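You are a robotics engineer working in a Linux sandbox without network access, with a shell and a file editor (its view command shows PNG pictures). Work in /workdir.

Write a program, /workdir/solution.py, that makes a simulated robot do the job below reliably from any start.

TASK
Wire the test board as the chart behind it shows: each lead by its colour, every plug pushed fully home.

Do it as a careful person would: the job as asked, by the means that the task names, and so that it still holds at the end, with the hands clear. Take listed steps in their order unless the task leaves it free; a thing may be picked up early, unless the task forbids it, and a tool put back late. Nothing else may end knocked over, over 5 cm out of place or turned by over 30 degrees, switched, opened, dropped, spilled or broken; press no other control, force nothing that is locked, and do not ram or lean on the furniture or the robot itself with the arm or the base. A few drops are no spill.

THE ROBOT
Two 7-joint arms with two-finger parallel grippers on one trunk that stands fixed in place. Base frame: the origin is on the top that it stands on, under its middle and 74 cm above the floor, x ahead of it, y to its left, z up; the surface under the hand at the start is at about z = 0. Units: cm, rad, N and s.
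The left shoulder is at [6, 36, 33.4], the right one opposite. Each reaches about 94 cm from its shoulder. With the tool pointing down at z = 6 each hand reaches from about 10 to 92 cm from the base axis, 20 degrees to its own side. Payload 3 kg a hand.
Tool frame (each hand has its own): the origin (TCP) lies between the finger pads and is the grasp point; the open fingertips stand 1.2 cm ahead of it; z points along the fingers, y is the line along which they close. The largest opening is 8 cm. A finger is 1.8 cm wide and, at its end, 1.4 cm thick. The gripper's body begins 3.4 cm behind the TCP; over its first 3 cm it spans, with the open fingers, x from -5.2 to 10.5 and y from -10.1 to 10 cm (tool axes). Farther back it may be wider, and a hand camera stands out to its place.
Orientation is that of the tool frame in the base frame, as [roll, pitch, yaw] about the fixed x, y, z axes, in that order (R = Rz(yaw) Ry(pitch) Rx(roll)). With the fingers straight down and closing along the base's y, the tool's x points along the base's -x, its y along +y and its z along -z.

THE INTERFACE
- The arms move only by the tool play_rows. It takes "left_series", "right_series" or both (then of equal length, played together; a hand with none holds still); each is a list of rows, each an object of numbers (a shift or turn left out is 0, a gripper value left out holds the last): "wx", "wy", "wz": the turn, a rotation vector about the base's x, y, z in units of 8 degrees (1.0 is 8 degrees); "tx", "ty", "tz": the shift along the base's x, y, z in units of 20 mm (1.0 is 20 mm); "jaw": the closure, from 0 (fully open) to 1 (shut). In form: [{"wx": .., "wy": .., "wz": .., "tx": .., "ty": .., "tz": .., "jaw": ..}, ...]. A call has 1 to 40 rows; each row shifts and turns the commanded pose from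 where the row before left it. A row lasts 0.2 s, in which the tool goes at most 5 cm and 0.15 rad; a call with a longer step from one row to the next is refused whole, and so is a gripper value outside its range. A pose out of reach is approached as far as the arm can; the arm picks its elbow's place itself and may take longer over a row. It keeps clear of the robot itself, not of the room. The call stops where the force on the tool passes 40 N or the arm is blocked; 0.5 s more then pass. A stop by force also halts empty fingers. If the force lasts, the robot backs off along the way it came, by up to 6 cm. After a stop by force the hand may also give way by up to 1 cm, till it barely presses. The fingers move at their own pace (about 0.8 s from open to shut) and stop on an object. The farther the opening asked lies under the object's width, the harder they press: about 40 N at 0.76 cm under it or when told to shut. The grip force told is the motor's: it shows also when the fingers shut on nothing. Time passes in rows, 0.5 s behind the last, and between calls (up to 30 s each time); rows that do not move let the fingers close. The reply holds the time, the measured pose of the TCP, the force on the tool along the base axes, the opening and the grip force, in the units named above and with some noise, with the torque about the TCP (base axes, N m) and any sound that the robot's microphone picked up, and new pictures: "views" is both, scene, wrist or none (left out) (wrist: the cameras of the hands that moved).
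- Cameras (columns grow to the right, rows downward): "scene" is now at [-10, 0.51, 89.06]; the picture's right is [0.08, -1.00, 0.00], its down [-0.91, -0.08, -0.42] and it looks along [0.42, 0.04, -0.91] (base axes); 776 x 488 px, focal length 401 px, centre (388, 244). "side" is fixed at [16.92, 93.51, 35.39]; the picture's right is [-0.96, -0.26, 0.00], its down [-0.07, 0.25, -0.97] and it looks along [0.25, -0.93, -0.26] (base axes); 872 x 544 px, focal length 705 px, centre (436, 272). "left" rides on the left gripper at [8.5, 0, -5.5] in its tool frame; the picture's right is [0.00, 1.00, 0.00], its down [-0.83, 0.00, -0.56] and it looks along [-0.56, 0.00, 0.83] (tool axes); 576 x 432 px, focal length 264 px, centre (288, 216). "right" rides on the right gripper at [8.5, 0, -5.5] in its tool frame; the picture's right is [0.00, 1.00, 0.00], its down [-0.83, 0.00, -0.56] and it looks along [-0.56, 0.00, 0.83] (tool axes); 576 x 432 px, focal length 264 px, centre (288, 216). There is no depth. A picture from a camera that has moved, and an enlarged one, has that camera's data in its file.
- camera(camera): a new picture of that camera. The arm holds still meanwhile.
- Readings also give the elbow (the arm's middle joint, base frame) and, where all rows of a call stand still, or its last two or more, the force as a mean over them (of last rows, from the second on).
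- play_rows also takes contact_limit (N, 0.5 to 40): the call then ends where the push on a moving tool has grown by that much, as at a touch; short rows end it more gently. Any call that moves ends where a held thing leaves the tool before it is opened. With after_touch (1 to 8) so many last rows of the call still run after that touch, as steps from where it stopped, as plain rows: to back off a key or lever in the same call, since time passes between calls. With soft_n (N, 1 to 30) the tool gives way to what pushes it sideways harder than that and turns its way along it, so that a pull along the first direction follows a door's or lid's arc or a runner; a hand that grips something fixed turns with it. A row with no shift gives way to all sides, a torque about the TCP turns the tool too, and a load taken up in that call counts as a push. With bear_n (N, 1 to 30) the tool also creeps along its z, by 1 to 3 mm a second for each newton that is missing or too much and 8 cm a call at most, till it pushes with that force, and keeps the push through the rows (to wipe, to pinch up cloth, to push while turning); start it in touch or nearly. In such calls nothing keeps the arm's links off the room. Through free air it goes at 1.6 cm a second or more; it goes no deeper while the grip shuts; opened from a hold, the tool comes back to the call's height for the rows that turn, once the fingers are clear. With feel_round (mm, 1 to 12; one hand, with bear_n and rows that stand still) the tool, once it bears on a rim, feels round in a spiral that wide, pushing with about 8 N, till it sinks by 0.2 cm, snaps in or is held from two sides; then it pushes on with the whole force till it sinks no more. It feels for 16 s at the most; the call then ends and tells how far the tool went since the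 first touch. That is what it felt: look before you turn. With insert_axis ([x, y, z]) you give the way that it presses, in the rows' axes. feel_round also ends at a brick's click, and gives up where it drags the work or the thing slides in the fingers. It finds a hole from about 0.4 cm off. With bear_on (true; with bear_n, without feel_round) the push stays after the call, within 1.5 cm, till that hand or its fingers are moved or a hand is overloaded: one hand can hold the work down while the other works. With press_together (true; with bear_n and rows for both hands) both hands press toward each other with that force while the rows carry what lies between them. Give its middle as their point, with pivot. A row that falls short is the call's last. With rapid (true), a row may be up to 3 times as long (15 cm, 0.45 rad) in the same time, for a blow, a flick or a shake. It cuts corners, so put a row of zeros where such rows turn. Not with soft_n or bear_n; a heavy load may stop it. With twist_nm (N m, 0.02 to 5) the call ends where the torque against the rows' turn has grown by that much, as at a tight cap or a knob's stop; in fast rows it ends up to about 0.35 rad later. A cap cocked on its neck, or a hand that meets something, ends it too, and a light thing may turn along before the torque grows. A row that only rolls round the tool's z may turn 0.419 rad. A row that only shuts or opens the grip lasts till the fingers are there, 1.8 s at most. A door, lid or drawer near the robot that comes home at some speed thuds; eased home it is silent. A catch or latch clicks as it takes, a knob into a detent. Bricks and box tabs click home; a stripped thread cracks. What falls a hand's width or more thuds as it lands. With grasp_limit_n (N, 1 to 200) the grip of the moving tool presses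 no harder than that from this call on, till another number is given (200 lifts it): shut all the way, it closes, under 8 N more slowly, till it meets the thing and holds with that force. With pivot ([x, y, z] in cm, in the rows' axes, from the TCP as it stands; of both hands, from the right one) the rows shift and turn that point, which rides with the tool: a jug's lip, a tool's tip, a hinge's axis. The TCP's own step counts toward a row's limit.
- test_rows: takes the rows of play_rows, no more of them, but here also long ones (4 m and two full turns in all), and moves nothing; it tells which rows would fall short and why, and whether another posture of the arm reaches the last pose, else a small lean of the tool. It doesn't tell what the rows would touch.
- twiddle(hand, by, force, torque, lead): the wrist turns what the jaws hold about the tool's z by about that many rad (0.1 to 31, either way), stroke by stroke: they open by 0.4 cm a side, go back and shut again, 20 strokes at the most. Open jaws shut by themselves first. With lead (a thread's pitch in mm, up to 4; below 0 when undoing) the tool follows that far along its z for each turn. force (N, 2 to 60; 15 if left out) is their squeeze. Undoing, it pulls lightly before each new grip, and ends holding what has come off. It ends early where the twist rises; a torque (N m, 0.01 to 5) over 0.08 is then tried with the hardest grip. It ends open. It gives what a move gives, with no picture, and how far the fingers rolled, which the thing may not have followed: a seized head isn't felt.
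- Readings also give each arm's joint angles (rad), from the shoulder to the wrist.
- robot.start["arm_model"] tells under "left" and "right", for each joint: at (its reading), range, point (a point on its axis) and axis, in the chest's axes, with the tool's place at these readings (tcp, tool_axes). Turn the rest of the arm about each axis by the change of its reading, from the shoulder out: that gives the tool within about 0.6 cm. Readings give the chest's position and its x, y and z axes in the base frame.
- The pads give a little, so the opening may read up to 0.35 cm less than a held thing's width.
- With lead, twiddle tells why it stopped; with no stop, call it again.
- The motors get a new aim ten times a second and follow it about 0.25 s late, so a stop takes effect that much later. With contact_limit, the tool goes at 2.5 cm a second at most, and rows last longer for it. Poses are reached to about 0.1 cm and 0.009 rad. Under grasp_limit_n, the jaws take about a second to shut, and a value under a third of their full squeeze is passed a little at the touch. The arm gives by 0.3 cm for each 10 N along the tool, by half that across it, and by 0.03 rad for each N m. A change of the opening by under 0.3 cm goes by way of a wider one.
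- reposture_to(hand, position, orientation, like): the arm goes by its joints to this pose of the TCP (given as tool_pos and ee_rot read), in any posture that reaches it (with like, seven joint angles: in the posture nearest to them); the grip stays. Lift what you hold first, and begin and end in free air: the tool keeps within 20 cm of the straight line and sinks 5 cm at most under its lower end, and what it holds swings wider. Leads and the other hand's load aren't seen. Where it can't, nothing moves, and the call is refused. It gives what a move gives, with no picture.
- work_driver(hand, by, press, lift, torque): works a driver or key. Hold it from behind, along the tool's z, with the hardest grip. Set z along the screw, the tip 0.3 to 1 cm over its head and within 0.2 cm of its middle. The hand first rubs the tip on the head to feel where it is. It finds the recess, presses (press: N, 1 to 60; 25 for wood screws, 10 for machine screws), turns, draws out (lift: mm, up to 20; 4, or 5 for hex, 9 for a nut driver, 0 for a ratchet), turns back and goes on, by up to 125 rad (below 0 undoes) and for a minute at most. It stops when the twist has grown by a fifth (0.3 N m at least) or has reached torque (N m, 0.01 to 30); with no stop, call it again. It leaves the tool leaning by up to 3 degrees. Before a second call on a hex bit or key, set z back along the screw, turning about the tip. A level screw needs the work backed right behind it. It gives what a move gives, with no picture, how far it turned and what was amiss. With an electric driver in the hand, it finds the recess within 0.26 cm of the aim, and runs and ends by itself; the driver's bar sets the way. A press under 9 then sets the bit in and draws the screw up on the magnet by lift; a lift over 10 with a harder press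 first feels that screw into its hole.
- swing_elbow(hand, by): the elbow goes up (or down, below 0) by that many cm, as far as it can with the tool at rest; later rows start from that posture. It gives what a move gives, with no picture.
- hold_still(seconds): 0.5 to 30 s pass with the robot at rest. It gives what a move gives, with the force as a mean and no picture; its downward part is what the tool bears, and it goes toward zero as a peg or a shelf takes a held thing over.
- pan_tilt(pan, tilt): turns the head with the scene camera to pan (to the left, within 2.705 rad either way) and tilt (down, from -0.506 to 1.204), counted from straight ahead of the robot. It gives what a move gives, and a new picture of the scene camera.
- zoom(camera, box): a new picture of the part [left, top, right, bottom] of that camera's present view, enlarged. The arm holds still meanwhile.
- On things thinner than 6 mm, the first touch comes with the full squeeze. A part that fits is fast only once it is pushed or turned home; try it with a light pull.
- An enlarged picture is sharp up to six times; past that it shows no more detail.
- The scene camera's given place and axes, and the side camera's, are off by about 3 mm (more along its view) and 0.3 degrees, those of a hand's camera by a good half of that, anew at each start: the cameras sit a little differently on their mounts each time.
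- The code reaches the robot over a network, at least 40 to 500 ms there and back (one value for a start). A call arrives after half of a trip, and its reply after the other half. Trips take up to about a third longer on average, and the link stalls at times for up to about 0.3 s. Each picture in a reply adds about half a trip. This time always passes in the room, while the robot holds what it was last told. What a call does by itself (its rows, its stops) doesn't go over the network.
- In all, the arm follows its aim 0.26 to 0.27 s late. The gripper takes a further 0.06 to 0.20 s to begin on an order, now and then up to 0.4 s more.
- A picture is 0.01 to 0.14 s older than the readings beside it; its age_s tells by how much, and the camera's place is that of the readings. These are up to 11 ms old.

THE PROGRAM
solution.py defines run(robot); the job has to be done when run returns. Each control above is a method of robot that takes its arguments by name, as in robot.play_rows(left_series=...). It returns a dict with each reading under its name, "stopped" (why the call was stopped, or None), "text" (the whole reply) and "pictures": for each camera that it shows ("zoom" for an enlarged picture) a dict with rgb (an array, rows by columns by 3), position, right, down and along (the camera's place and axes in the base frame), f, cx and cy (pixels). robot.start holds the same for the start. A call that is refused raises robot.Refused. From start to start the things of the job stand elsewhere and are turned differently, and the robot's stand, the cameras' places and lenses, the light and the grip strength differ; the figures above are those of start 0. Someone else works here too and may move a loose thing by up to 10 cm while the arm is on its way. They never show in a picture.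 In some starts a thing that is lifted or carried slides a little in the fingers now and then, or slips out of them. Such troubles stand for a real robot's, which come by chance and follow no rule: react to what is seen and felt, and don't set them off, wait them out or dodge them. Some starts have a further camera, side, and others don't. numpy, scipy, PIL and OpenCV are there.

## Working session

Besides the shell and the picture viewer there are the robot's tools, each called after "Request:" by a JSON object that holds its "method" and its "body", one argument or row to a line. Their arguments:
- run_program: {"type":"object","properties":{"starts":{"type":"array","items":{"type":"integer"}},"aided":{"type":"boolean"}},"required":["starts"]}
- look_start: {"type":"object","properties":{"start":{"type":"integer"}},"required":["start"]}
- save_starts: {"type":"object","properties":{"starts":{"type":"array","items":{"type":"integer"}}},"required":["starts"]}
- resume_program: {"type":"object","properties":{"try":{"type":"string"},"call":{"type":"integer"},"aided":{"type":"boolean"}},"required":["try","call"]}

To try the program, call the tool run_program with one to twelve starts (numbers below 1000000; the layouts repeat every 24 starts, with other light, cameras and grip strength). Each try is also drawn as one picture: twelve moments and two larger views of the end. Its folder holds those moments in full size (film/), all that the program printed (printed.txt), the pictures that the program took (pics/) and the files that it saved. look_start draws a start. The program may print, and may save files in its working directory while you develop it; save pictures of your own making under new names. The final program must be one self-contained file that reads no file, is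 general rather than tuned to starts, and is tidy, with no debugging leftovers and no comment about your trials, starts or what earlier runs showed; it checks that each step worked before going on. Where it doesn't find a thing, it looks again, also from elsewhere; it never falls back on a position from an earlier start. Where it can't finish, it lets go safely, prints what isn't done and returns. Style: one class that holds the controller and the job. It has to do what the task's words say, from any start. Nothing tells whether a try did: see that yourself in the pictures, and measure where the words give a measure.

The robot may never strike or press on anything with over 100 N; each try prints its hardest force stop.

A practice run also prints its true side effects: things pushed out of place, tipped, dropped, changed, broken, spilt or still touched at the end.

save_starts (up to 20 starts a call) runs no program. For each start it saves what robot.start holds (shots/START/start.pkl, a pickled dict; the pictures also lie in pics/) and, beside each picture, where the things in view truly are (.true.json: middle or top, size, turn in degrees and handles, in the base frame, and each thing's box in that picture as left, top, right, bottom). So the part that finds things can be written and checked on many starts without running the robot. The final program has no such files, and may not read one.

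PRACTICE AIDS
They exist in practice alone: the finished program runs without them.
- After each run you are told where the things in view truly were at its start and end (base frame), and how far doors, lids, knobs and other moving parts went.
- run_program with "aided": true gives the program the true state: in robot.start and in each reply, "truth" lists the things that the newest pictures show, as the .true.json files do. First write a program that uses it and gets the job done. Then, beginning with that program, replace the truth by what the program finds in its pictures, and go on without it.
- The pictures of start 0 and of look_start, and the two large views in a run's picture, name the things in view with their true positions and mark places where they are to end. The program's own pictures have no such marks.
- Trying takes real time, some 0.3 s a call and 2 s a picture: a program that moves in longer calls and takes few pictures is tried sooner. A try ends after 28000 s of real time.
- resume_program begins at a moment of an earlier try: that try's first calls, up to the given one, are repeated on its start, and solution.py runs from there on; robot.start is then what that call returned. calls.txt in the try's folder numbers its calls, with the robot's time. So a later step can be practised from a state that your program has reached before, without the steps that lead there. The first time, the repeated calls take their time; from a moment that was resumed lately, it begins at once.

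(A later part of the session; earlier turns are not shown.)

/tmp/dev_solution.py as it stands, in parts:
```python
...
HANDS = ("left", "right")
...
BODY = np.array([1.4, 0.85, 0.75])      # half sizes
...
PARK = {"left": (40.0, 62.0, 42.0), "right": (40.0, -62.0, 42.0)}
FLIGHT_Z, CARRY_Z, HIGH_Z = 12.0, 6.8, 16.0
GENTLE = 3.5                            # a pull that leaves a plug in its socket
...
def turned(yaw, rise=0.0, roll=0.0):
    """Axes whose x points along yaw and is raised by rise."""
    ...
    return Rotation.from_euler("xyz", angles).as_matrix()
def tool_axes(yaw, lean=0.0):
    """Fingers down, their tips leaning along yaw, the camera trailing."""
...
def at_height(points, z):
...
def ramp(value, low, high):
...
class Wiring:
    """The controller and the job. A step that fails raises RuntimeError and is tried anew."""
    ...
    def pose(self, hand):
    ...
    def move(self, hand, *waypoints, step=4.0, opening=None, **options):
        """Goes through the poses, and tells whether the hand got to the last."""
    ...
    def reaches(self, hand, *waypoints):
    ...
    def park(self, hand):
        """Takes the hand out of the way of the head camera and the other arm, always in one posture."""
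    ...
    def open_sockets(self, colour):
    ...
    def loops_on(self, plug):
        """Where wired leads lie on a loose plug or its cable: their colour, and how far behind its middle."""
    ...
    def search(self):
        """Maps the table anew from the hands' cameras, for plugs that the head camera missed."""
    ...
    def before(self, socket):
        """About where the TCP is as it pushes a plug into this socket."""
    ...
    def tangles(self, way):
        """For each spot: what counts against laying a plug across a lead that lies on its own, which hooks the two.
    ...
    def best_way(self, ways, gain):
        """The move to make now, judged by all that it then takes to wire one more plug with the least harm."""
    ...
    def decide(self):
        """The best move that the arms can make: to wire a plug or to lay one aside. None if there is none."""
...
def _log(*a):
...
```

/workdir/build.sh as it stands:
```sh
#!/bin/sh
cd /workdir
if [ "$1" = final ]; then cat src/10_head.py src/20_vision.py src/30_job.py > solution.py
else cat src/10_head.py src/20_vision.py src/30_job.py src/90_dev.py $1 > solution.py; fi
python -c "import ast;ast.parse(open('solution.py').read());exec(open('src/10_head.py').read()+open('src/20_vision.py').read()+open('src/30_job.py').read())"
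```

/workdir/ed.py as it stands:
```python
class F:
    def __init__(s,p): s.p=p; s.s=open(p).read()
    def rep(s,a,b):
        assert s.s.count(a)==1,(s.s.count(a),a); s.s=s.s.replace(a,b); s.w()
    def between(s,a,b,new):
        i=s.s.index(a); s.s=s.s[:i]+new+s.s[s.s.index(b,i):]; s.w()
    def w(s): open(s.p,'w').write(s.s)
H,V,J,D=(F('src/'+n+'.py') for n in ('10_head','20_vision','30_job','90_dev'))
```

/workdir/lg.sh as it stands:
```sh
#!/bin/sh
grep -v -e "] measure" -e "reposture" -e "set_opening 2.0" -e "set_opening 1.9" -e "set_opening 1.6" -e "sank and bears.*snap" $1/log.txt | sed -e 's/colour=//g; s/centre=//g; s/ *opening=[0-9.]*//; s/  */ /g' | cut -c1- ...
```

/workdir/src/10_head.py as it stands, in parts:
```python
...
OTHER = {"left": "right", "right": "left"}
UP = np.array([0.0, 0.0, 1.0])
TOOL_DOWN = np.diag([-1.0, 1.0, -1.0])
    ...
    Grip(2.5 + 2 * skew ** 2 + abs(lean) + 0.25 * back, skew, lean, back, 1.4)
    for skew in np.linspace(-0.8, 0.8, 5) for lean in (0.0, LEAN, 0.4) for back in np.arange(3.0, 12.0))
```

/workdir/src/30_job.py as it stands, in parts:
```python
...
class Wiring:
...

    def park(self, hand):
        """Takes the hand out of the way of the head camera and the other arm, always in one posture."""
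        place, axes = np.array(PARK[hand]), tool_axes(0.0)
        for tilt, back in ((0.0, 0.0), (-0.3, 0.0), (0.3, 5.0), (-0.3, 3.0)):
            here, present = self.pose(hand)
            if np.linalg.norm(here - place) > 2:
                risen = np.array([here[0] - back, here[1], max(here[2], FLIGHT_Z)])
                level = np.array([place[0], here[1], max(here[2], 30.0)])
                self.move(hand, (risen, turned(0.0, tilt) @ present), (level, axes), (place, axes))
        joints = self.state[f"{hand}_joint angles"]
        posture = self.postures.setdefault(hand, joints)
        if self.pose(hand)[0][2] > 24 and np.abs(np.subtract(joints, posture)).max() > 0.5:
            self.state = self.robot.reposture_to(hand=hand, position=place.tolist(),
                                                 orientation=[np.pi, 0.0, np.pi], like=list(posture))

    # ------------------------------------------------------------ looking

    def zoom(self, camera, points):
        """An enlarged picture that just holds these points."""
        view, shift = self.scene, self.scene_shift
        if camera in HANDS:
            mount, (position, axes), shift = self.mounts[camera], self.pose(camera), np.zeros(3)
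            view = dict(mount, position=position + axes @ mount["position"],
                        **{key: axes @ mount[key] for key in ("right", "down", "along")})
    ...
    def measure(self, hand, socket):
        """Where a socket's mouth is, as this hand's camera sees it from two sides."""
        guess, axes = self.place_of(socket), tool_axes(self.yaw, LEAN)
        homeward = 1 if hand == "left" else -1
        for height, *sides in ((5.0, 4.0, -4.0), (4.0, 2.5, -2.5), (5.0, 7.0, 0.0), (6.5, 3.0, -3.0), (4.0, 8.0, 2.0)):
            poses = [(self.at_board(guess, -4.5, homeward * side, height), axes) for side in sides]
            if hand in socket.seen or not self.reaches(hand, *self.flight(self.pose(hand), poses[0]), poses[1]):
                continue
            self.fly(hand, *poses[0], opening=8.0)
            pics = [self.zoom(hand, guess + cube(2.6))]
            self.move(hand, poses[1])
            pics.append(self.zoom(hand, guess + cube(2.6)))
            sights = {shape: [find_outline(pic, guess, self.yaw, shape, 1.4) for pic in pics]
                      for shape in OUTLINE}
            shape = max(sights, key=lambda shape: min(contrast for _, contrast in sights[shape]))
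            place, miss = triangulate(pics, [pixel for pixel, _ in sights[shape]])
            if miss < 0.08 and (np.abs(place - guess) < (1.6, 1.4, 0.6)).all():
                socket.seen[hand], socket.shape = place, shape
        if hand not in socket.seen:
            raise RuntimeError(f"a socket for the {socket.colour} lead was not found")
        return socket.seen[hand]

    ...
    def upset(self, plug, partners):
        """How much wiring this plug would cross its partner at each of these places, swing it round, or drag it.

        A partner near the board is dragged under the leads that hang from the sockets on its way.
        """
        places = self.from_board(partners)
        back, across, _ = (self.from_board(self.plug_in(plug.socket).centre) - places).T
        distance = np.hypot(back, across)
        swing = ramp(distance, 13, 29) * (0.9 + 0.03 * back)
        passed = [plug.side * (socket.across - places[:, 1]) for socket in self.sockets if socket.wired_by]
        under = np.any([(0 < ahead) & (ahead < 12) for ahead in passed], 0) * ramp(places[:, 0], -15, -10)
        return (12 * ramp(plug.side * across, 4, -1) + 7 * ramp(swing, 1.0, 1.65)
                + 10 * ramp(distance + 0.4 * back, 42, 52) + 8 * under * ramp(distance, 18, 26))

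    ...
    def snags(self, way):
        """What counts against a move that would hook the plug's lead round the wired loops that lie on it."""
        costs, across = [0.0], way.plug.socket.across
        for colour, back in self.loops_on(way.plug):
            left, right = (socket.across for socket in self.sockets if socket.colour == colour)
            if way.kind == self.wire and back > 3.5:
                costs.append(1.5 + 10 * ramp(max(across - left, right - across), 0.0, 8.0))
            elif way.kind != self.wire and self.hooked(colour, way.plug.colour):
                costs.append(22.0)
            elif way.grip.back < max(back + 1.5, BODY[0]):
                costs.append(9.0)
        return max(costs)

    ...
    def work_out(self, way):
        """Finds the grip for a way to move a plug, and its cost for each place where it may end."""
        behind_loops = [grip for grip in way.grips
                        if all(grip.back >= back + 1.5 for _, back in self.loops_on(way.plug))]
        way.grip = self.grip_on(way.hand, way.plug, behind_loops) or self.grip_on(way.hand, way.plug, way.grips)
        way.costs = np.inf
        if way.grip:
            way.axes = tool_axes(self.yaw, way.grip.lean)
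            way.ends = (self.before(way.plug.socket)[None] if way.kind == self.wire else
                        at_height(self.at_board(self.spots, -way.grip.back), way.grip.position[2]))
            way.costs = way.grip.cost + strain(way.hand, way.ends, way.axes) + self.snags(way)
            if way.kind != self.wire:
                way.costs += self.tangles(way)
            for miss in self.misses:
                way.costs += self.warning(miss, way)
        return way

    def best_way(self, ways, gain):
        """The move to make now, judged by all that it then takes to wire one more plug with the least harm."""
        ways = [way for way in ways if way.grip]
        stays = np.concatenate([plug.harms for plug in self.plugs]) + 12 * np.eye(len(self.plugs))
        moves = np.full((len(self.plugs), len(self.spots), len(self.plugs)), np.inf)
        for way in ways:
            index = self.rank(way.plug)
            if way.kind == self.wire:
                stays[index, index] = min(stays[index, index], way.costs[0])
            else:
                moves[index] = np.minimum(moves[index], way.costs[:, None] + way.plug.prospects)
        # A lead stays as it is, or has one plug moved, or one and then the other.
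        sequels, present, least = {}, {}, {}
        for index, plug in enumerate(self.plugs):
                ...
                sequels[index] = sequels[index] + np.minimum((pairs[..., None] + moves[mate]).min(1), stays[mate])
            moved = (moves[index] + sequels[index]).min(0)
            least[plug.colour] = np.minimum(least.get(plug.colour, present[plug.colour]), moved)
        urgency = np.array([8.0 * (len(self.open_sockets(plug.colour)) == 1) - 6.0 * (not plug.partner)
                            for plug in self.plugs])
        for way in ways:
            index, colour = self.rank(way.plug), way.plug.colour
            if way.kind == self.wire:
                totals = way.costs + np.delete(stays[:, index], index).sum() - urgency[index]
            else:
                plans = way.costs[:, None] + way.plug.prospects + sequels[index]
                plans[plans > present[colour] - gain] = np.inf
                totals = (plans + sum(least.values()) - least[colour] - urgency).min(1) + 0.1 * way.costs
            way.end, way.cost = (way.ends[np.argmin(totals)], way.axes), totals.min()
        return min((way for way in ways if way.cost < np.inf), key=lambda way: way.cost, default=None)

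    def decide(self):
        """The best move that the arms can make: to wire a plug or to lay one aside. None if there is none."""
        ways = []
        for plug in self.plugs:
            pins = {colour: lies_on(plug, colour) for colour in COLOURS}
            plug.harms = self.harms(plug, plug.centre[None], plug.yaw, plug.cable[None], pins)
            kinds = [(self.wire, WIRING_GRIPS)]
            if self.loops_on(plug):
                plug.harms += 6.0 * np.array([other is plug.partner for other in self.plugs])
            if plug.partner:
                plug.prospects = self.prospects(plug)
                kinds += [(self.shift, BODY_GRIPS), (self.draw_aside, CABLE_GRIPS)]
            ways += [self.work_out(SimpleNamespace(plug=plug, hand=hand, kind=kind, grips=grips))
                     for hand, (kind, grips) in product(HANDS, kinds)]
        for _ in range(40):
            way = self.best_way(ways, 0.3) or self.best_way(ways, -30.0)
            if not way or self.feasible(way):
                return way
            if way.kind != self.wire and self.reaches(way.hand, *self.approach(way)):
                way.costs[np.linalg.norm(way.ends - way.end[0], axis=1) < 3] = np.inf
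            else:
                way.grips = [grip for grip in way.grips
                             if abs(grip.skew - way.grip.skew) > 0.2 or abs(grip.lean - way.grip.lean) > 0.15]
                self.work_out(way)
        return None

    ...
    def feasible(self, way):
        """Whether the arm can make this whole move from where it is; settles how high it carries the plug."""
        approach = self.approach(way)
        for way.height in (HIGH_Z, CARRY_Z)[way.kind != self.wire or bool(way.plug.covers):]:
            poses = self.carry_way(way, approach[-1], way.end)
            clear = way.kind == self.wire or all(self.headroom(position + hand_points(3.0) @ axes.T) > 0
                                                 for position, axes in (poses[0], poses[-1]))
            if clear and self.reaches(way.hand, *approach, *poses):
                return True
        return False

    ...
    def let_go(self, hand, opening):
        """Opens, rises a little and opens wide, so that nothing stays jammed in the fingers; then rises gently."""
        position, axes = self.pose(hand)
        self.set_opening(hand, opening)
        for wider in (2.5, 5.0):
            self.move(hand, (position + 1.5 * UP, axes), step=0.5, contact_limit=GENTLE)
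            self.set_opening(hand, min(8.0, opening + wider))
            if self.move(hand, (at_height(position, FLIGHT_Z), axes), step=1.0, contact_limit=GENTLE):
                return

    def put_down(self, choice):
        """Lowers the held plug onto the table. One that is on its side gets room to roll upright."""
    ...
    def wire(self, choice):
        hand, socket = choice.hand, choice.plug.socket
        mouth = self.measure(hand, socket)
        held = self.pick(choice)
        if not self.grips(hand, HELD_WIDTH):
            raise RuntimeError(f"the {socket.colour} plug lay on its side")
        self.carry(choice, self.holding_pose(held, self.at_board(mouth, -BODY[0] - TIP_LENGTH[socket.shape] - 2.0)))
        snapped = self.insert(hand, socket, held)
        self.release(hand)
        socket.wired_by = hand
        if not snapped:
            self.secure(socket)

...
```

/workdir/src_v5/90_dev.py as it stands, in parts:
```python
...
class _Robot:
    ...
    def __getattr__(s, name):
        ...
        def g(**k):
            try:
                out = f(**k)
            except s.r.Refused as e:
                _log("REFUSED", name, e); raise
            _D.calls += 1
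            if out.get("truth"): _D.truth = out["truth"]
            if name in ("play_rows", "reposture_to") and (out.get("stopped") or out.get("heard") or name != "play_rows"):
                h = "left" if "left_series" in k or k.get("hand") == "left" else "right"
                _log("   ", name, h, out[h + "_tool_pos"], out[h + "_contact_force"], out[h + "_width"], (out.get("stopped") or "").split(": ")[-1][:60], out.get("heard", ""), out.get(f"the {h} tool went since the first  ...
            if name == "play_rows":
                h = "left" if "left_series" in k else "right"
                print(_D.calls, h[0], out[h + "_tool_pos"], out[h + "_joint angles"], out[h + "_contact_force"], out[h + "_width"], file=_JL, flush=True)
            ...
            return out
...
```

View /workdir/v/a.png

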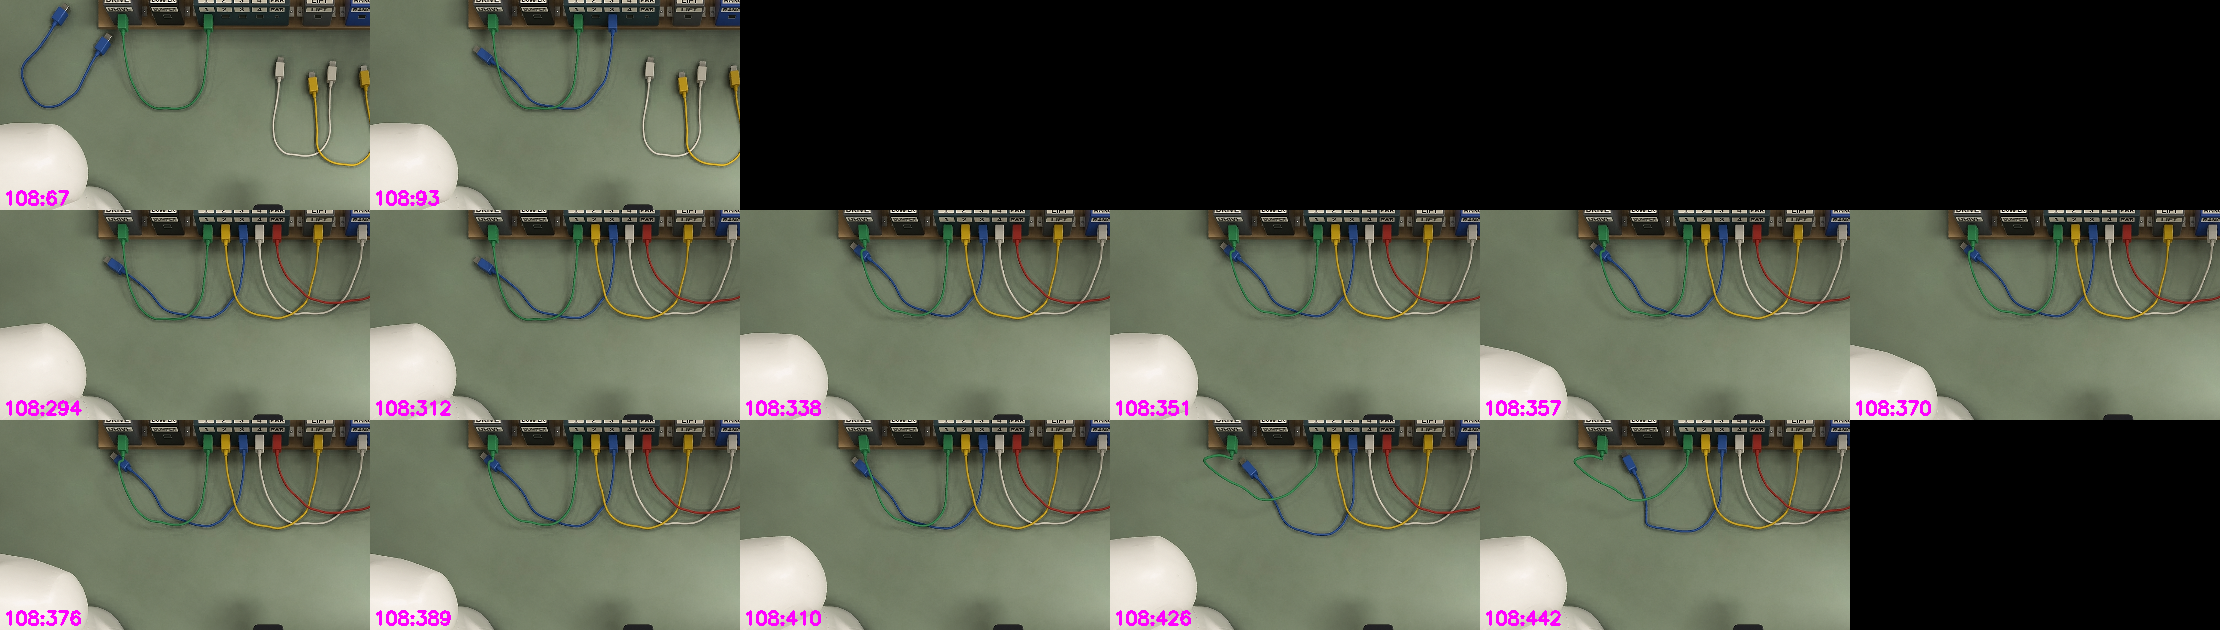

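```bash
cd /workdir && sed -i 's/keep\[.ways.\]=ways; return bw(ways,gain)/keep["ways"]=ways; r=bw(ways,gain); keep["first"]=r and (r.kind.__name__,r.cost); bw(ways,-30.) if __import__("os").environ.get("ALL") else 0; return r/' why.py && for c in 67 294 338; do echo == $c; ALL=1 N=5 P=$([ $c != 67 ] && echo 1) python why.py runs/025_start108 $c | grep -v -e ^time -e ^targets; done; ./lg.sh runs/025_start108 140 | sed -n '/^\[295\]/,/^\[340\]/p;/^\[411\]/,/^\[444\]/p' | grep -v -e "would fall" -e set_opening
```

```text
== 67
over ['y/w']
bR wire l g1.3 sk-0.15 ln0.31 bk0.35 min1.3 total 1.3 [43.  5.]
bR wire r g1.6 sk0.15 ln0.31 bk0.35 min1.6 total 1.6 [43.  5.]
rL shift l g0.0 sk0.00 ln0.21 bk0.35 min0.0 total 2.4 [ 37. -30.]
yR shift l g0.0 sk0.00 ln0.21 bk0.35 min0.0 total 2.5 [ 29. -23.]
wL shift r g0.0 sk0.00 ln0.21 bk0.35 min0.0 total 2.7 [26.  6.]
== 294
bL [39.22 30.8 ] 50 {'g': np.float64(18.4)} harms [0.]
over ['g/b', 'r/y', 'y/b', 'y/w']
bL draw_aside r g4.8 sk0.00 ln0.0 bk9.0 min13.8 total 9.1 [18. 13.]
bL wire r g8.7 sk-0.60 ln0.21 bk0.85 min17.7 total 9.7 [43. 20.]
bL wire l g9.7 sk-0.60 ln0.21 bk0.85 min18.8 total 10.8 [43. 20.]
bL shift r g8.7 sk-0.60 ln0.21 bk0.85 min17.7 total 13.4 [26. 13.]
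bL draw_aside l g5.6 sk0.00 ln0.0 bk9.0 min14.6 total 14.5 [21. 12.]
== 338
bL [40.95 28.32] 49 {'g': np.float64(17.2)} harms [0.]
over ['g/b', 'r/y', 'y/b', 'y/w']
bL draw_aside r g4.0 sk0.00 ln0.0 bk6.0 min13.0 total 8.2 [21. 13.]
bL wire r g9.2 sk-0.45 ln0.42 bk0.85 min18.2 total 10.2 [43. 20.]
bL draw_aside l g4.5 sk0.00 ln0.0 bk6.0 min13.5 total 11.2 [22. 12.]
bL wire l g10.1 sk-0.45 ln0.42 bk0.85 min19.7 total 11.7 [43. 20.]
bL shift r g9.2 sk-0.45 ln0.42 bk0.85 min18.2 total 13.9 [26. 13.]
[295] > wire bL(39,31) r 9.7 sk-0.60 ln0.21 bk0.85 sl1.5 cl0.55 g8.7 lo
[303] fit [-0.37 -0.07 0.08] 0.88 
[305] play_rows right [38.24, 30.09, 3.96] [0.2, -0.7, 3.1] 4.81 the force on the tool changed by as much as was asked; the c 
[309] ! the fingers met something beside the blue lead
[312] plugs b(39,31,51|g3g18)
[313] > wire bL(39,31) l 13.7 sk-0.60 ln0.21 bk0.85 sl1.5 cl0.55 g9.8 lo
[321] fit [-0.37 -0.03 0.09] 0.88 
[325] play_rows left [38.02, 29.91, 2.13] [-0.8, 0.1, 1.5] 1.6 the force on the tool changed by as much as was asked; the c 
[325] ! the blue lead was held back on its way
[326] play_rows left [38.31, 30.21, 6.7] [-0.7, -1.1, -0.9] 0.0 the held thing left the tool; the commanded pose is now the 
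[331] play_rows left [38.29, 30.36, 4.33] [-2.8, 0.5, -1.2] 5.66 the force on the tool changed by as much as was asked; the c 
[338] plugs b(41,28,49|g-1g17?1.0)
[339] > wire bL(41,28) r 17.2 sk-0.45 ln0.42 bk0.85 sl1.5 cl0.55 g9.2 lo
[342] fit [1.28 0.03 0.04] 0.69 
[344] play_rows right [40.87, 29.03, 5.64] [-2.2, 0.0, 2.7] 4.27 the force on the tool changed by as much as was asked; the c 
[348] ! the fingers met something beside the blue lead
[351] plugs b(41,28,51|g-2g17?1.0)
[352] > wire bL(41,28) l 20.4 sk-0.60 ln0.31 bk0.85 sl1.5 cl0.55 g9.3 lo
[354] ! the left arm has too little room to carry the blue plug
[357] plugs b(41,28,49|g-1g17?1.0)
[358] > wire bL(41,28) r 23.8 sk-0.60 ln0.31 bk0.85 sl1.5 cl0.55 g8.8 lo
[361] fit [1.24 0. 0.03] 0.75 
[363] play_rows right [40.88, 29.19, 5.39] [-1.4, -1.1, 1.5] 4.78 the force on the tool changed by as much as was asked; the c 
[367] ! the fingers met something beside the blue lead
[370] plugs b(41,28,49|g-2g17)
[371] > wire bL(41,28) l 27.7 sk-0.45 ln0.31 bk0.85 sl1.5 cl0.55 g9.5 lo
[373] ! the left arm has too little room to carry the blue plug
[376] plugs b(41,28,49|g-2g17)
[377] > wire bL(41,28) r 30.7 sk-0.45 ln0.31 bk0.85 sl1.5 cl0.55 g8.7 lo
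[380] fit [ 1.27 -0.06 0.01] 0.57 
[382] play_rows right [40.83, 28.88, 5.46] [0.5, -0.5, 2.5] 4.29 the force on the tool changed by as much as was asked; the c 
[386] ! the fingers met something beside the blue lead
[389] plugs b(41,28,50|g-2g17)
[390] > wire bL(41,28) l 34.9 sk-0.60 ln0.31 bk0.85 sl1.5 cl0.55 g9.8 lo
[393] fit [ 1.26 -0.05 0.02] 0.70 
[397] play_rows left [40.55, 28.89, 3.1] [-0.8, -0.9, -3.2] 1.64 the force on the tool changed by as much as was asked; the c 
[397] ! the blue lead was held back on its way
[398] play_rows left [39.21, 28.98, 4.45] [-3.2, -0.6, -1.4] 1.64 the force on the tool changed by as much as was asked; the c 
[399] play_rows left [39.29, 28.92, 3.7] [-3.6, 0.0, 1.0] 1.64 the force on the tool changed by as much as was asked; the c 
[401] play_rows left [39.2, 28.97, 4.42] [-3.6, -0.2, -1.8] 3.2 the force on the tool changed by as much as was asked; the c 
[403] play_rows left [39.1, 29.06, 4.49] [-6.8, 3.3, -0.6] 5.61 the force on the tool changed by as much as was asked; the c 
[404] play_rows left [39.05, 29.08, 4.62] [-5.7, 2.8, -2.1] 5.59 the force on the tool changed by as much as was asked; the c 
[410] plugs b(41,30,40|g3g18)
[411] > draw_aside bL(41,30) r 8.9 ->(24,13) sk-0.80 ln0.0 bk3.0 sl1.4 cl0.20 g4.6
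[411] > draw_aside bL(41,30) r 8.9 ->(24,13) sk-0.80 ln0.0 bk3.0 sl1.4 cl0.20 g4.6
[417] play_rows right [28.04, 15.78, 6.81] [1.2, 0.5, 0.5] 0.3 the force on the tool changed by as much as was asked; the c 
[417] play_rows right [28.04, 15.78, 6.81] [1.2, 0.5, 0.5] 0.3 the force on the tool changed by as much as was asked; the c 
[417] ! the blue lead was held back on its way
[417] ! the blue lead was held back on its way
[419] play_rows right [38.51, 27.47, 4.62] [-0.9, -0.8, 2.4] 0.3 the force on the tool changed by as much as was asked; the c 
[419] play_rows right [38.51, 27.47, 4.62] [-0.9, -0.8, 2.4] 0.3 the force on the tool changed by as much as was asked; the c 
[426] plugs b(40,26,41|g8)
[426] plugs b(40,26,41|g8)
[427] > draw_aside bL(40,26) r 0.8 ->(16,13) sk0.00 ln0.0 bk11.0 sl1.4 cl0.20 g5.2
[427] > draw_aside bL(40,26) r 0.8 ->(16,13) sk0.00 ln0.0 bk11.0 sl1.4 cl0.20 g5.2
[433] play_rows right [19.06, 14.44, 6.74] [0.8, -0.5, -0.1] 0.33 the force on the tool changed by as much as was asked; the c 
[433] play_rows right [19.06, 14.44, 6.74] [0.8, -0.5, -0.1] 0.33 the force on the tool changed by as much as was asked; the c 
[433] ! the blue lead was held back on its way
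[433] ! the blue lead was held back on its way
[442] plugs b(42,24,28|g8)
[442] plugs b(42,24,28|g8)
[443] > wire bL(42,24) r 0.9 sk-0.15 ln0.42 bk0.85 sl0.8 cl0.30 g1.4 lo
[443] > wire bL(42,24) r 0.9 sk-0.15 ln0.42 bk0.85 sl0.8 cl0.30 g1.4 lo
[446] fit [ 0.02 -0.05 -0.01] 0.91 
[446] fit [ 0.02 -0.05 -0.01] 0.91 
[451] fit [ 0.14 -0.02 0.01 0.01] 0.84 
[451] fit [ 0.14 -0.02 0.01 0.01] 0.84 
[459] > check ()
[459] > check ()
[462] fit [-0.01 0.04 -0. ] 0.90 
[462] fit [-0.01 0.04 -0. ] 0.90 
[462] gap_at 0.01
[462] gap_at 0.01
[464] fit [ 0.01 -0.02 0. ] 0.90 
[464] fit [ 0.01 -0.02 0. ] 0.90 
[464] gap_at -0.01
[464] gap_at -0.01
[466] fit [-0.07 0.05 -0. ] 0.89 
[466] fit [-0.07 0.05 -0. ] 0.89 
[466] gap_at 0.07
[466] gap_at 0.07
[468] fit [-0.02 0.04 -0. ] 0.89 
[468] fit [-0.02 0.04 -0. ] 0.89 
[468] gap_at 0.02
[468] gap_at 0.02
[470] fit [ 0.07 0.02 -0. ] 0.89 
[470] fit [ 0.07 0.02 -0. ] 0.89 
[470] gap_at -0.07
[470] gap_at -0.07
[472] fit [ 0.03 -0.02 -0. ] 0.92 
[472] fit [ 0.03 -0.02 -0. ] 0.92 
[472] gap_at -0.03
[472] gap_at -0.03
[474] fit [ 0.08 -0.02 -0. ] 0.90 
[474] fit [ 0.08 -0.02 -0. ] 0.90 
[474] gap_at -0.08
[474] gap_at -0.08
[476] fit [ 0.04 -0.01 0. ] 0.90 
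[476] fit [ 0.04 -0.01 0. ] 0.90 
[476] gap_at -0.04
[476] gap_at -0.04
[479] fit [-0.32 0.05 0.01] 0.87 
[479] fit [-0.32 0.05 0.01] 0.87 
[479] gap_at 0.32
[479] gap_at 0.32
[479] > press_home ({green across=26.20 home=False} 0.32)
[479] > press_home ({green across=26.20 home=False} 0.32)
[487] fit [ 0.07 -0.03 -0. ] 0.91 
[487] fit [ 0.07 -0.03 -0. ] 0.91 
[487] gap_at -0.07
[487] gap_at -0.07
[489] fit [ 0.1 0.02 -0. ] 0.92 
[489] fit [ 0.1 0.02 -0. ] 0.92 
[489] gap_at -0.10
[489] gap_at -0.10
[492] fit [-0.02 0.05 -0. ] 0.90 
[492] fit [-0.02 0.05 -0. ] 0.90 
[492] gap_at 0.02
[492] gap_at 0.02
[494] fit [ 0.02 -0.02 0. ] 0.92 
[494] fit [ 0.02 -0.02 0. ] 0.92 
[494] gap_at -0.02
[494] gap_at -0.02
[496] fit [-0.04 0.05 -0. ] 0.87 
[496] fit [-0.04 0.05 -0. ] 0.87 
[496] gap_at 0.04
[496] gap_at 0.04
[498] fit [0. 0.04 0. ] 0.89 
[498] fit [0. 0.04 0. ] 0.89 
[498] gap_at -0.00
[498] gap_at -0.00
[500] fit [ 0.06 0. -0. ] 0.90 
[500] fit [ 0.06 0. -0. ] 0.90 
[500] gap_at -0.06
[500] gap_at -0.06
[502] fit [ 0.03 -0.02 -0. ] 0.90 
[502] fit [ 0.03 -0.02 -0. ] 0.90 
[502] gap_at -0.03
[502] gap_at -0.03
[504] fit [ 0.06 -0.01 0. ] 0.91 
[504] fit [ 0.06 -0.01 0. ] 0.91 
[504] gap_at -0.06
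[504] gap_at -0.06
[506] fit [ 0.04 -0.01 -0. ] 0.89 
[506] fit [ 0.04 -0.01 -0. ] 0.89 
[506] gap_at -0.04
[506] gap_at -0.04
[509] fit [ 0.06 -0.02 -0. ] 0.91 
[509] fit [ 0.06 -0.02 -0. ] 0.91 
[509] gap_at -0.06
[509] gap_at -0.06
[511] fit [ 0.09 -0.02 -0. ] 0.92 
[511] fit [ 0.09 -0.02 -0. ] 0.92 
[511] gap_at -0.09
[511] gap_at -0.09
[512] end 1169.1 ['r', 'r', 'l', 'l', 'l', 'l', 'l', 'l', 'l', 'l']
[512] end 1169.1 ['r', 'r', 'l', 'l', 'l', 'l', 'l', 'l', 'l', 'l']
```

```bash
cd /workdir && cat > /tmp/x.py <<'EOF'

def run(robot):
    w = Wiring(robot)
    for h in HANDS: w.park(h)
    def jam():
        w.state = robot.reposture_to(hand="left", position=[30., -15., 14.], orientation=Rotation.from_matrix(tool_axes(0., .21)).as_euler("xyz").tolist(), like=[-1.494, -0.681, 2.735, 1.845, 0.086, 0.606, 1.264])
        w.move("left", (np.array([33., -21., 9.]), tool_axes(0., .21)), (np.array([27.6, -26., 6.]), tool_axes(0., .21)))
        print("at", w.state["left_tool_pos"], w.state["left_joint angles"])
        w.park("left")
        print("jam", w.state["left_tool_pos"], w.state["left_joint angles"], [l for l in w.state["text"].split("\n") if "short" in l])
    jam()
    for name, row in dict(up={"tz": 1.5}, fwd={"tx": 1.5}, back={"tx": -1.5}, left={"ty": 1.5}, right={"ty": -1.5}, down={"tz": -1.5}).items():
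        print(name, robot.test_rows(left_series=[row] * 2)["text"][:200])
    for by in (5, -5):
        r = robot.swing_elbow(hand="left", by=by); print("swing", by, r["left_joint angles"], r["left_elbow"], robot.test_rows(left_series=[{"tz": 1.5}] * 2)["text"][:100])
    try:
        r = robot.reposture_to(hand="left", position=[28., 0., 28.], orientation=[np.pi, 0., np.pi])
        print("rep", r["left_tool_pos"], r["left_joint angles"], r["stopped"])
    except robot.Refused as e:
        print("refused", e)
EOF
./build.sh /tmp/x.py
```

```text
(no output)
```

Request:
{"method": "run_program", "body": {
  "starts": [113],
  "aided": true
}}

```text
start 113: the program ran to its end; ended at 29 s after 19 calls; force stops 0; side effects: none; picture: runs/027_start113/film.png
truly, at the start (base frame, cm): green lead middle [27.9, 9.4, 0.3]; green plug middle [39.2, 13.0, 0.8], turned -98.0 degrees; green plug middle [37.7, 2.7, 0.8], turned -98.0 degrees; yellow lead middle [26.8, -29.7, 0.3]; yellow plug middle [35.3, -21.3, 0.8], turned -72.0 degrees; yellow plug middle [38.6, -31.2, 0.8], turned -72.0 degrees; blue lead middle [14.9, 15.8, 0.3]; blue plug middle [26.1, 19.7, 0.8], turned -97.0 degrees; blue plug middle [24.8, 9.3, 0.8], turned -97.0 degrees; white lead middle [23.1, -9.5, 0.3]; white plug middle [33.5, -3.8, 0.8], turned -87.0 degrees; white plug middle [34.0, -14.2, 0.8], turned -87.0 degrees; red lead middle [36.0, -50.9, 0.3]; red plug middle [42.2, -41.0, 0.8], turned -59.0 degrees; red plug middle [47.6, -49.9, 0.8], turned -59.0 degrees; wiring chart middle [62.5, -5.1, 13.3], turned -88.0 degrees
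truly, at the end (base frame, cm): green lead middle [27.9, 9.4, 0.3]; green plug middle [39.2, 13.0, 0.8], turned -98.0 degrees; green plug middle [37.7, 2.7, 0.8], turned -98.0 degrees; yellow lead middle [26.8, -29.7, 0.3]; yellow plug middle [35.3, -21.3, 0.8], turned -72.0 degrees; yellow plug middle [38.6, -31.2, 0.8], turned -72.0 degrees; blue lead middle [14.9, 15.8, 0.3]; blue plug middle [26.1, 19.7, 0.8], turned -97.0 degrees; blue plug middle [24.8, 9.3, 0.8], turned -97.0 degrees; white lead middle [23.1, -9.5, 0.3]; white plug middle [33.5, -3.8, 0.8], turned -87.0 degrees; white plug middle [34.0, -14.2, 0.8], turned -87.0 degrees; red lead middle [36.0, -50.9, 0.3]; red plug middle [42.2, -41.0, 0.8], turned -59.0 degrees; red plug middle [47.6, -49.9, 0.8], turned -59.0 degrees; wiring chart middle [62.5, -5.1, 13.3], turned -88.0 degrees
at [27.71, -25.98, 5.89] [-1.328, -0.817, 2.56, 1.812, 0.375, 0.6, 1.086]
jam [26.14, -25.94, 9.96] [-1.419, -0.66, 2.69, 1.873, 0.002, 0.604, 1.363] ['left hand out of reach, approached as far as the arm can: row 1 (row 1: the arm would meet the other arm; short by 1.1 cm and 0.087 rad)']
up left hand would fall short: row 1, 2 (row 1: the arm would meet the other arm; short by 3.0 cm and 0.0 rad; another posture of the arm reaches the last pose)
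fwd every row is in reach
back left hand would fall short: row 1, 2 (row 1: the arm would meet the other arm; short by 2.6 cm and 0.0 rad; no clear posture reaches the last pose from here; it does with the tool turned by [-0.175, 0
left every row is in reach
right left hand would fall short: row 1, 2 (row 1: the arm would meet the other arm; short by 3.0 cm and 0.0 rad; no clear posture reaches the last pose from here; it does with the tool turned by [-0.349, 0
down every row is in reach
swing 5 [-1.562, -0.627, 2.84, 1.871, -0.164, 0.611, 1.47] [8.32, 10.66, 54.23] left hand would fall short: row 1, 2 (row 1: the arm would meet the other arm; short by 2.0 cm and 0
swing -5 [-1.431, -0.658, 2.702, 1.873, -0.012, 0.604, 1.372] [5.98, 10.44, 53.95] left hand would fall short: row 1, 2 (row 1: the arm would meet the other arm; short by 3.0 cm and 0
rep [28.03, -0.0, 28.01] [-0.115, -0.67, 1.079, 2.512, 0.667, 1.089, 0.506] None
```

```bash
cd /workdir && rm -rf src_v6 && cp -r src src_v6 && cat > /tmp/e4.py <<'EOF'
from ed import *
H.rep('''UP = np.array''','''HOMEWARD = {"left": 1.0, "right": -1.0}
UP = np.array''')
J.between('''    def park(self, hand):''','''    # ------------------------------------------------------------ looking''','''    def reposture(self, hand, position):
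        """Goes there by the joints, fingers down and as nearly as may be in the parked posture."""
        like = list(self.postures.get(hand, self.state[f"{hand}_joint angles"]))
        try:
            self.state = self.robot.reposture_to(hand=hand, position=[float(value) for value in position],
                                                 orientation=[np.pi, 0.0, np.pi], like=like)
        except self.robot.Refused as refusal:
            print(f"The {hand} arm keeps its posture: {refusal}")

    def withdraw(self, hand):
        """Goes up and out to the parking place, tilted or drawn back if need be; tells whether it got there."""
        place, axes, homeward = np.array(PARK[hand]), tool_axes(0.0), HOMEWARD[hand]
        for tilt, back in ((0.0, 0.0), (-0.3, 0.0), (0.3, 5.0), (-0.3, 3.0)):
            here, present = self.pose(hand)
            risen = np.array([here[0] - back, here[1], max(here[2], FLIGHT_Z)]), turned(0.0, tilt) @ present
            level = np.array([place[0], homeward * max(homeward * here[1], -25.0), max(here[2], 30.0)]), axes
            if np.linalg.norm(here - place) < 2 or self.move(hand, risen, level, (place, axes)):
                return True
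        return False

    def park(self, hand):
        """Takes the hand out of the way of the head camera and the other arm, always in one posture.

        A hand that can't rise where it is first slides toward its own side, or else changes its arm's posture.
        """
        if not self.withdraw(hand):
            here, axes = self.pose(hand)
            self.move(hand, (here + (0.0, 10 * HOMEWARD[hand], 0.0), axes), step=1.0, contact_limit=GENTLE)
            if not self.withdraw(hand):
                self.reposture(hand, (35.0, here[1] / 2, max(here[2], 30.0)))
                self.withdraw(hand)
        joints = self.state[f"{hand}_joint angles"]
        posture = self.postures.setdefault(hand, joints)
        if self.pose(hand)[0][2] > 24 and np.abs(np.subtract(joints, posture)).max() > 0.5:
            self.reposture(hand, PARK[hand])

''')
J.rep('''        homeward = 1 if hand == "left" else -1
''','')
J.rep('''-4.5, homeward * side, height)''','''-4.5, HOMEWARD[hand] * side, height)''')
J.rep('''            if self.move(hand, (at_height(position, FLIGHT_Z), axes), step=1.0, contact_limit=GENTLE):
                return
''','''            self.move(hand, (at_height(position, FLIGHT_Z), axes), step=1.0, contact_limit=GENTLE)
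            if not self.state["stopped"]:
                return
''')
J.rep('''        """Whether the arm can make this whole move from where it is; settles how high it carries the plug."""
        approach = self.approach(way)
''','''        """Whether the arm can make this whole move from where it is; settles how high it carries the plug."""
        approach = self.approach(way)
        leaving = [] if way.kind == self.wire else [(at_height(way.end[0], FLIGHT_Z), way.end[1])]
''')
J.rep('''self.reaches(way.hand, *approach, *poses):''','''self.reaches(way.hand, *approach, *poses, *leaving):''')
J.rep('''        under = np.any([(0 < ahead) & (ahead < 12) for ahead in passed], 0) * ramp(places[:, 0], -15, -10)
''','''        dragged = 12 + np.maximum(distance - 26, 0)
        under = np.any([(0 < ahead) & (ahead < dragged) for ahead in passed], 0) * ramp(places[:, 0], -15, -10)
''')
J.rep('''            elif way.grip.back < max(back + 1.5, BODY[0]):
                costs.append(9.0)
''','''            elif way.grip.back < max(back + 1.5, BODY[0]):
                costs.append(4.0 if way.kind == self.draw_aside and back > FAR_BACK else 9.0)
''')
J.rep('''        behind_loops = [grip for grip in way.grips
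                        if all(grip.back >= back + 1.5 for _, back in self.loops_on(way.plug))]
''','''        near = [back for _, back in self.loops_on(way.plug) if back <= FAR_BACK]
        behind_loops = [grip for grip in way.grips if all(grip.back >= back + 1.5 for back in near)]
''')
J.rep('''                way.costs += self.tangles(way)
''','''                way.costs += self.tangles(way)
            if way.kind == self.draw_aside and len(self.open_sockets(way.plug.colour)) == 1:
                taut = np.linalg.norm(way.ends - way.plug.partner.centre, axis=1) + way.grip.back
                way.costs += 10 * ramp(taut, 28.0, 34.0)
''')
H.rep('''for back in np.arange(3.0, 12.0))''','''for back in np.arange(3.0, 12.0))
FAR_BACK = 9.5                          # no grip gets behind a lead that crosses a cable farther back
STUCK = 12.0                            # the cost of a plug that can't well be wired as it lies''')
J.rep('''+ 12 * np.eye(len(self.plugs))''','''+ STUCK * np.eye(len(self.plugs))''')
J.rep('''                totals = way.costs + np.delete(stays[:, index], index).sum() - urgency[index]
''','''                totals = way.costs + np.delete(stays[:, index], index).sum() - urgency[index]
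                totals[way.costs > STUCK - gain] = np.inf
''')
J.rep('''self.best_way(ways, 0.3) or self.best_way(ways, -30.0)''','''self.best_way(ways, 0.3) or self.best_way(ways, -100.0)''')
J.rep('''        """The move to make now, judged by all that it then takes to wire one more plug with the least harm."""
''','''        """The move to make now, judged by all that it then takes to wire one more plug with the least harm.

        Only moves count that are better by this gain than leaving the plug as it lies.
        """
''')
J.rep('''        socket.wired_by = hand
        if not snapped:''','''        socket.wired_by, socket.home = hand, snapped
        if not snapped:''')
D.rep('''            if name == "play_rows":
''','''            if name == "play_rows" and "short by" in out["text"]: _log("    SHORT", [l for l in out["text"].split("\\n") if "short by" in l][0][-110:])
            if name == "play_rows":
''')
EOF
PYTHONPATH=. python /tmp/e4.py && ./build.sh && for c in 67 294 338 410 426; do echo == $c; N=2 python why.py runs/025_start108 $c | grep -v -e ^time -e ^targets -e ^over; done
```

```text
== 67
yR shift l g0.0 sk0.00 ln0.21 bk0.35 min0.0 total 2.8 [ 31. -24.]
yR shift r g0.3 sk0.00 ln-0.25 bk0.35 min0.3 total 3.8 [ 31. -24.]
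== 294
bL wire r g8.7 sk-0.60 ln0.21 bk0.85 min17.7 total 9.7 [43. 20.]
bL wire l g9.7 sk-0.60 ln0.21 bk0.85 min18.8 total 10.8 [43. 20.]
== 338
bL draw_aside r g4.0 sk0.00 ln0.0 bk6.0 min8.0 total 5.3 [24. 12.]
bL draw_aside l g4.5 sk0.00 ln0.0 bk6.0 min8.5 total 6.8 [24. 12.]
== 410
bL draw_aside r g11.5 sk-0.80 ln0.0 bk5.0 min15.5 total 12.2 [22. 13.]
bL draw_aside l g12.0 sk-0.80 ln0.0 bk5.0 min16.0 total 13.9 [23. 12.]
== 426
bL wire r g1.1 sk-0.30 ln0.31 bk0.35 min2.6 total -5.4 [43. 20.]
bL wire l g1.8 sk-0.30 ln0.31 bk0.35 min3.7 total -4.3 [43. 20.]
```

```bash
cd /workdir && cat > cmp.py <<'EOF'
# python cmp.py srcA runs...: decisions of an older source against the present one
import sys,re,glob,off,numpy as np
from multiprocessing import Pool
def space(d):
    g=dict(vars(off)); exec(''.join(open(f'{d}/{n}.py').read() for n in ('10_head','20_vision','30_job')),g); return g
OLD=space(sys.argv[1])
def dec(a):
    r,c=a; off.cv2.setNumThreads(1); out=[]
    w=off.at(r,c)
    for cls in (OLD['Wiring'],off.Wiring):
        w.__class__=cls
        w.reaches=lambda *a:True; w.pose=lambda h:(np.array(off.PARK[h]),off.tool_axes(0.))
        y=w.plugs and w.decide()
        out.append(y and f"{y.kind.__name__[:2]} {y.plug.colour[0]}{'L' if y.plug.side>0 else 'R'}>{y.end[0][0]:.0f},{y.end[0][1]:.0f} {y.cost:.1f}")
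    return r[5:],c,out
if __name__=='__main__':
    jobs=[(r,int(m[1])) for a in sys.argv[2:] for r in sorted(glob.glob(f'runs/{a}*')) for m in re.finditer(r'\[(\d+)\] plugs',open(r+'/log.txt').read())]
    with Pool(2) as P: R=P.map(dec,jobs)
    print(len(R))
    for r,c,(a,b) in R:
        if (a and a.rsplit(' ',1)[0])!=(b and b.rsplit(' ',1)[0]): print(r,c,a,'|',b)
EOF
time OMP_NUM_THREADS=1 python cmp.py src_v6 024 025_start9 025_start10
```

```text
Still running in the background as job /tmp/bash_jobs.1000/b1bbc3b979c3 (pid 18471).
```

```bash
cat /tmp/bash_jobs.1000/b1bbc3b979c3/stdout /tmp/bash_jobs.1000/b1bbc3b979c3/stderr | tail -40
```

```text
241
024_start101 133 wi bR>43,5 1.9 | sh yL>26,-2 2.2
024_start101 251 wi rL>43,-2 0.2 | sh rL>37,-21 2.5
024_start106 100 sh bL>38,44 3.6 | sh rL>21,-19 5.2
024_start106 116 wi bR>43,5 0.9 | sh rL>21,-19 5.2
024_start106 134 wi bR>43,5 1.3 | sh rL>21,-19 5.2
024_start106 150 wi bR>43,5 1.3 | sh wR>23,-7 2.7
024_start106 327 wi bR>43,5 1.3 | sh bL>30,35 7.3
024_start99 216 wi rL>43,-2 0.2 | sh rL>36,-22 2.6
025_start96 285 sh bL>38,45 3.9 | wi bR>43,5 8.0
025_start97 99 sh gR>22,1 6.1 | sh yL>25,-0 8.4
025_start97 115 sh gL>25,22 3.9 | sh wR>32,3 4.2
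025_start97 131 wi wR>43,-13 1.7 | sh wR>32,3 2.0
025_start100 216 sh bL>38,44 3.5 | sh yL>26,-2 7.5
025_start100 232 wi bR>43,5 1.0 | sh yL>26,-2 7.5
025_start103 244 wi rL>43,-12 1.3 | sh rL>36,-32 6.0
025_start103 268 wi rL>43,-12 1.3 | sh rL>36,-32 4.6
025_start107 66 wi bR>43,5 0.9 | sh rL>32,-20 4.1
025_start108 67 wi bR>43,5 1.3 | sh yR>31,-24 2.8
025_start108 244 wi rL>43,-2 2.8 | sh rL>31,-18 3.9
025_start108 338 wi bL>43,20 10.2 | dr bL>24,12 5.3
025_start108 351 wi bL>43,20 9.4 | dr bL>22,13 4.0
025_start108 357 wi bL>43,20 9.8 | dr bL>24,12 5.3
025_start108 370 wi bL>43,20 9.7 | dr bL>24,12 5.3
025_start108 376 wi bL>43,20 9.7 | dr bL>24,12 5.3
025_start108 389 wi bL>43,20 9.9 | dr bL>22,13 4.0
025_start108 410 dr bL>24,13 8.9 | dr bL>22,13 12.2
025_start109 345 wi rL>43,-1 1.3 | sh rL>35,-22 1.3

real	17m55.064s
user	32m51.385s
sys	0m17.383s
```

```bash
cd /workdir && cat > drag2.py <<'EOF'
import re,glob,sys,numpy as np
seen=set()
for r in sorted(glob.glob('runs/02[0-5]_*')):
    try: L=open(r+'/log.txt').read().splitlines()
    except: continue
    P=None; pend=None
    for i,l in enumerate(L):
        if '] plugs' in l:
            P=[(m[1],float(m[2]),float(m[3]),float(m[4]),m[5]) for m in re.finditer(r'(\w)\((-?\d+),(-?\d+),(-?\d+)(.*?)\)',l)]
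            if pend:
                c,side,b,ys,others,call=pend; pend=None
                Q=[p for p in P if p[0]==c]
                if len(Q)==1:
                    nxt=[x for x in L[i:] if re.search(r'> \w+ '+c+'[LR]',x)]
                    g=re.search(r' g([\d.]+)',nxt[0].split('cl')[1])[1] if nxt else '?'
                    d=np.hypot(b[1]-43.7,b[2]-ys)
                    leg={'b':('g',23),'r':('w',-16.4),'w':('r',-28),'g':('x',0),'y':('x',0)}[c]
                    if d>28 and leg[0] not in others and c in 'br' and side==('R' if c=='b' else 'L'):
                        print(r[5:].replace('start',''),call,c,f'before({b[1]:.0f},{b[2]-ys:.0f},{b[3]:.0f}) d{d:.0f} after({Q[0][1]:.0f},{Q[0][2]-ys:.0f},{Q[0][3]:.0f}{Q[0][4]}) g{g} n{len(nxt)}')
        m=re.search(r'\[(\d+)\] > wire (\w)([LR])\((-?\d+),(-?\d+)\)',l)
        if m and P:
            Q=[p for p in P if p[0]==m[2]]
            if len(Q)==2:
                b=max(Q,key=lambda p:np.hypot(p[1]-float(m[4]),p[2]-float(m[5])))
                lay=int(r.split('start')[1])%24; y0={1:10,7:-5,9:15,17:-5,20:15}.get(lay,5)
                ys=y0+{'bR':0,'bL':14.5,'rL':-6.6,'rR':-31.5}.get(m[2]+m[3],0)
                pend=(m[2],m[3],b,ys,{p[0] for p in P},m[1])
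EOF
python drag2.py | sort -k3,3 -k5,5
```

```text
024_102 331 b before(30,33,7) d36 after(31,27,76) g0.0 n1
021_36 68 b before(47,37,-32) d37 after(39,26,45|g6g11) g6.7 n1
024_114 270 b before(34,36,13) d37 after(32,27,71) g0.0 n1
025_108 68 b before(47,37,-32) d37 after(39,26,49|g3g18) g8.7 n11
021_43 83 b before(43,38,-4) d38 after(37,27,55|g9) g0.2 n1
024_101 134 b before(41,38,-7) d38 after(36,27,57|g10) g0.2 n1
020_48 417 b before(39,39,2) d39 after(34,28,62) g0.0 n2
020_55 70 b before(45,39,-31) d39 after(37,27,50|g9) g0.3 n1
021_35 67 b before(43,39,-7) d39 after(36,27,55|g9) g0.2 n1
021_44 183 b before(38,39,2) d39 after(34,27,63|g9) g1.1 n1
021_45 83 b before(42,39,-14) d39 after(36,27,56|g9) g0.2 n1
022_62 315 b before(38,39,33) d39 after(33,27,71) g0.0 n1
022_68 329 b before(39,39,2) d39 after(35,27,62|g9) g0.8 n1
023_68 386 b before(39,39,-3) d39 after(35,27,62|g9) g1.1 n1
024_106 329 b before(38,39,2) d39 after(34,27,63) g0.0 n1
024_99 267 b before(33,37,27) d39 after(32,27,72) g0.0 n1
025_107 67 b before(43,39,-6) d39 after(36,27,59|g5) g0.3 n1
020_52 444 b before(38,40,2) d40 after(34,27,64) g0.0 n1
022_70 441 b before(38,40,0) d40 after(34,26,67) g0.0 n1
025_100 233 b before(38,40,2) d40 after(34,27,64) g0.0 n1
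025_103 67 b before(45,40,-31) d40 after(38,27,55|g5g14) g1.5 n1
025_96 302 b before(38,40,2) d40 after(34,28,69|g6) g0.0 n1
021_39 212 b before(38,41,15) d41 after(34,27,70) g0.0 n1
025_109 346 r before(36,-32,-9) d33 after(34,-24,-62) g0.0 n1
022_68 111 r before(41,-33,17) d34 after(38,-25,-55) g1.3 n1
023_68 111 r before(41,-33,17) d34 after(38,-25,-59) g2.1 n1
024_99 217 r before(43,-34,4) d34 after(37,-25,-56) g1.3 n1
021_45 247 r before(46,-35,26) d35 after(40,-25,-52) g1.5 n1
024_101 252 r before(40,-35,-11) d36 after(36,-26,-61) g1.1 n1
020_55 251 r before(41,-37,2) d37 after(36,-26,-62) g1.7 n1
025_103 269 r before(42,-37,-12) d37 after(37,-26,-61) g1.3 n1
021_36 270 r before(35,-38,13) d39 after(33,-27,-71) g0.0 n1
021_41 263 r before(48,-38,27) d39 after(39,-25,-55) g3.2 n1
025_108 245 r before(35,-38,12) d39 after(33,-26,-71) g0.0 n1
```

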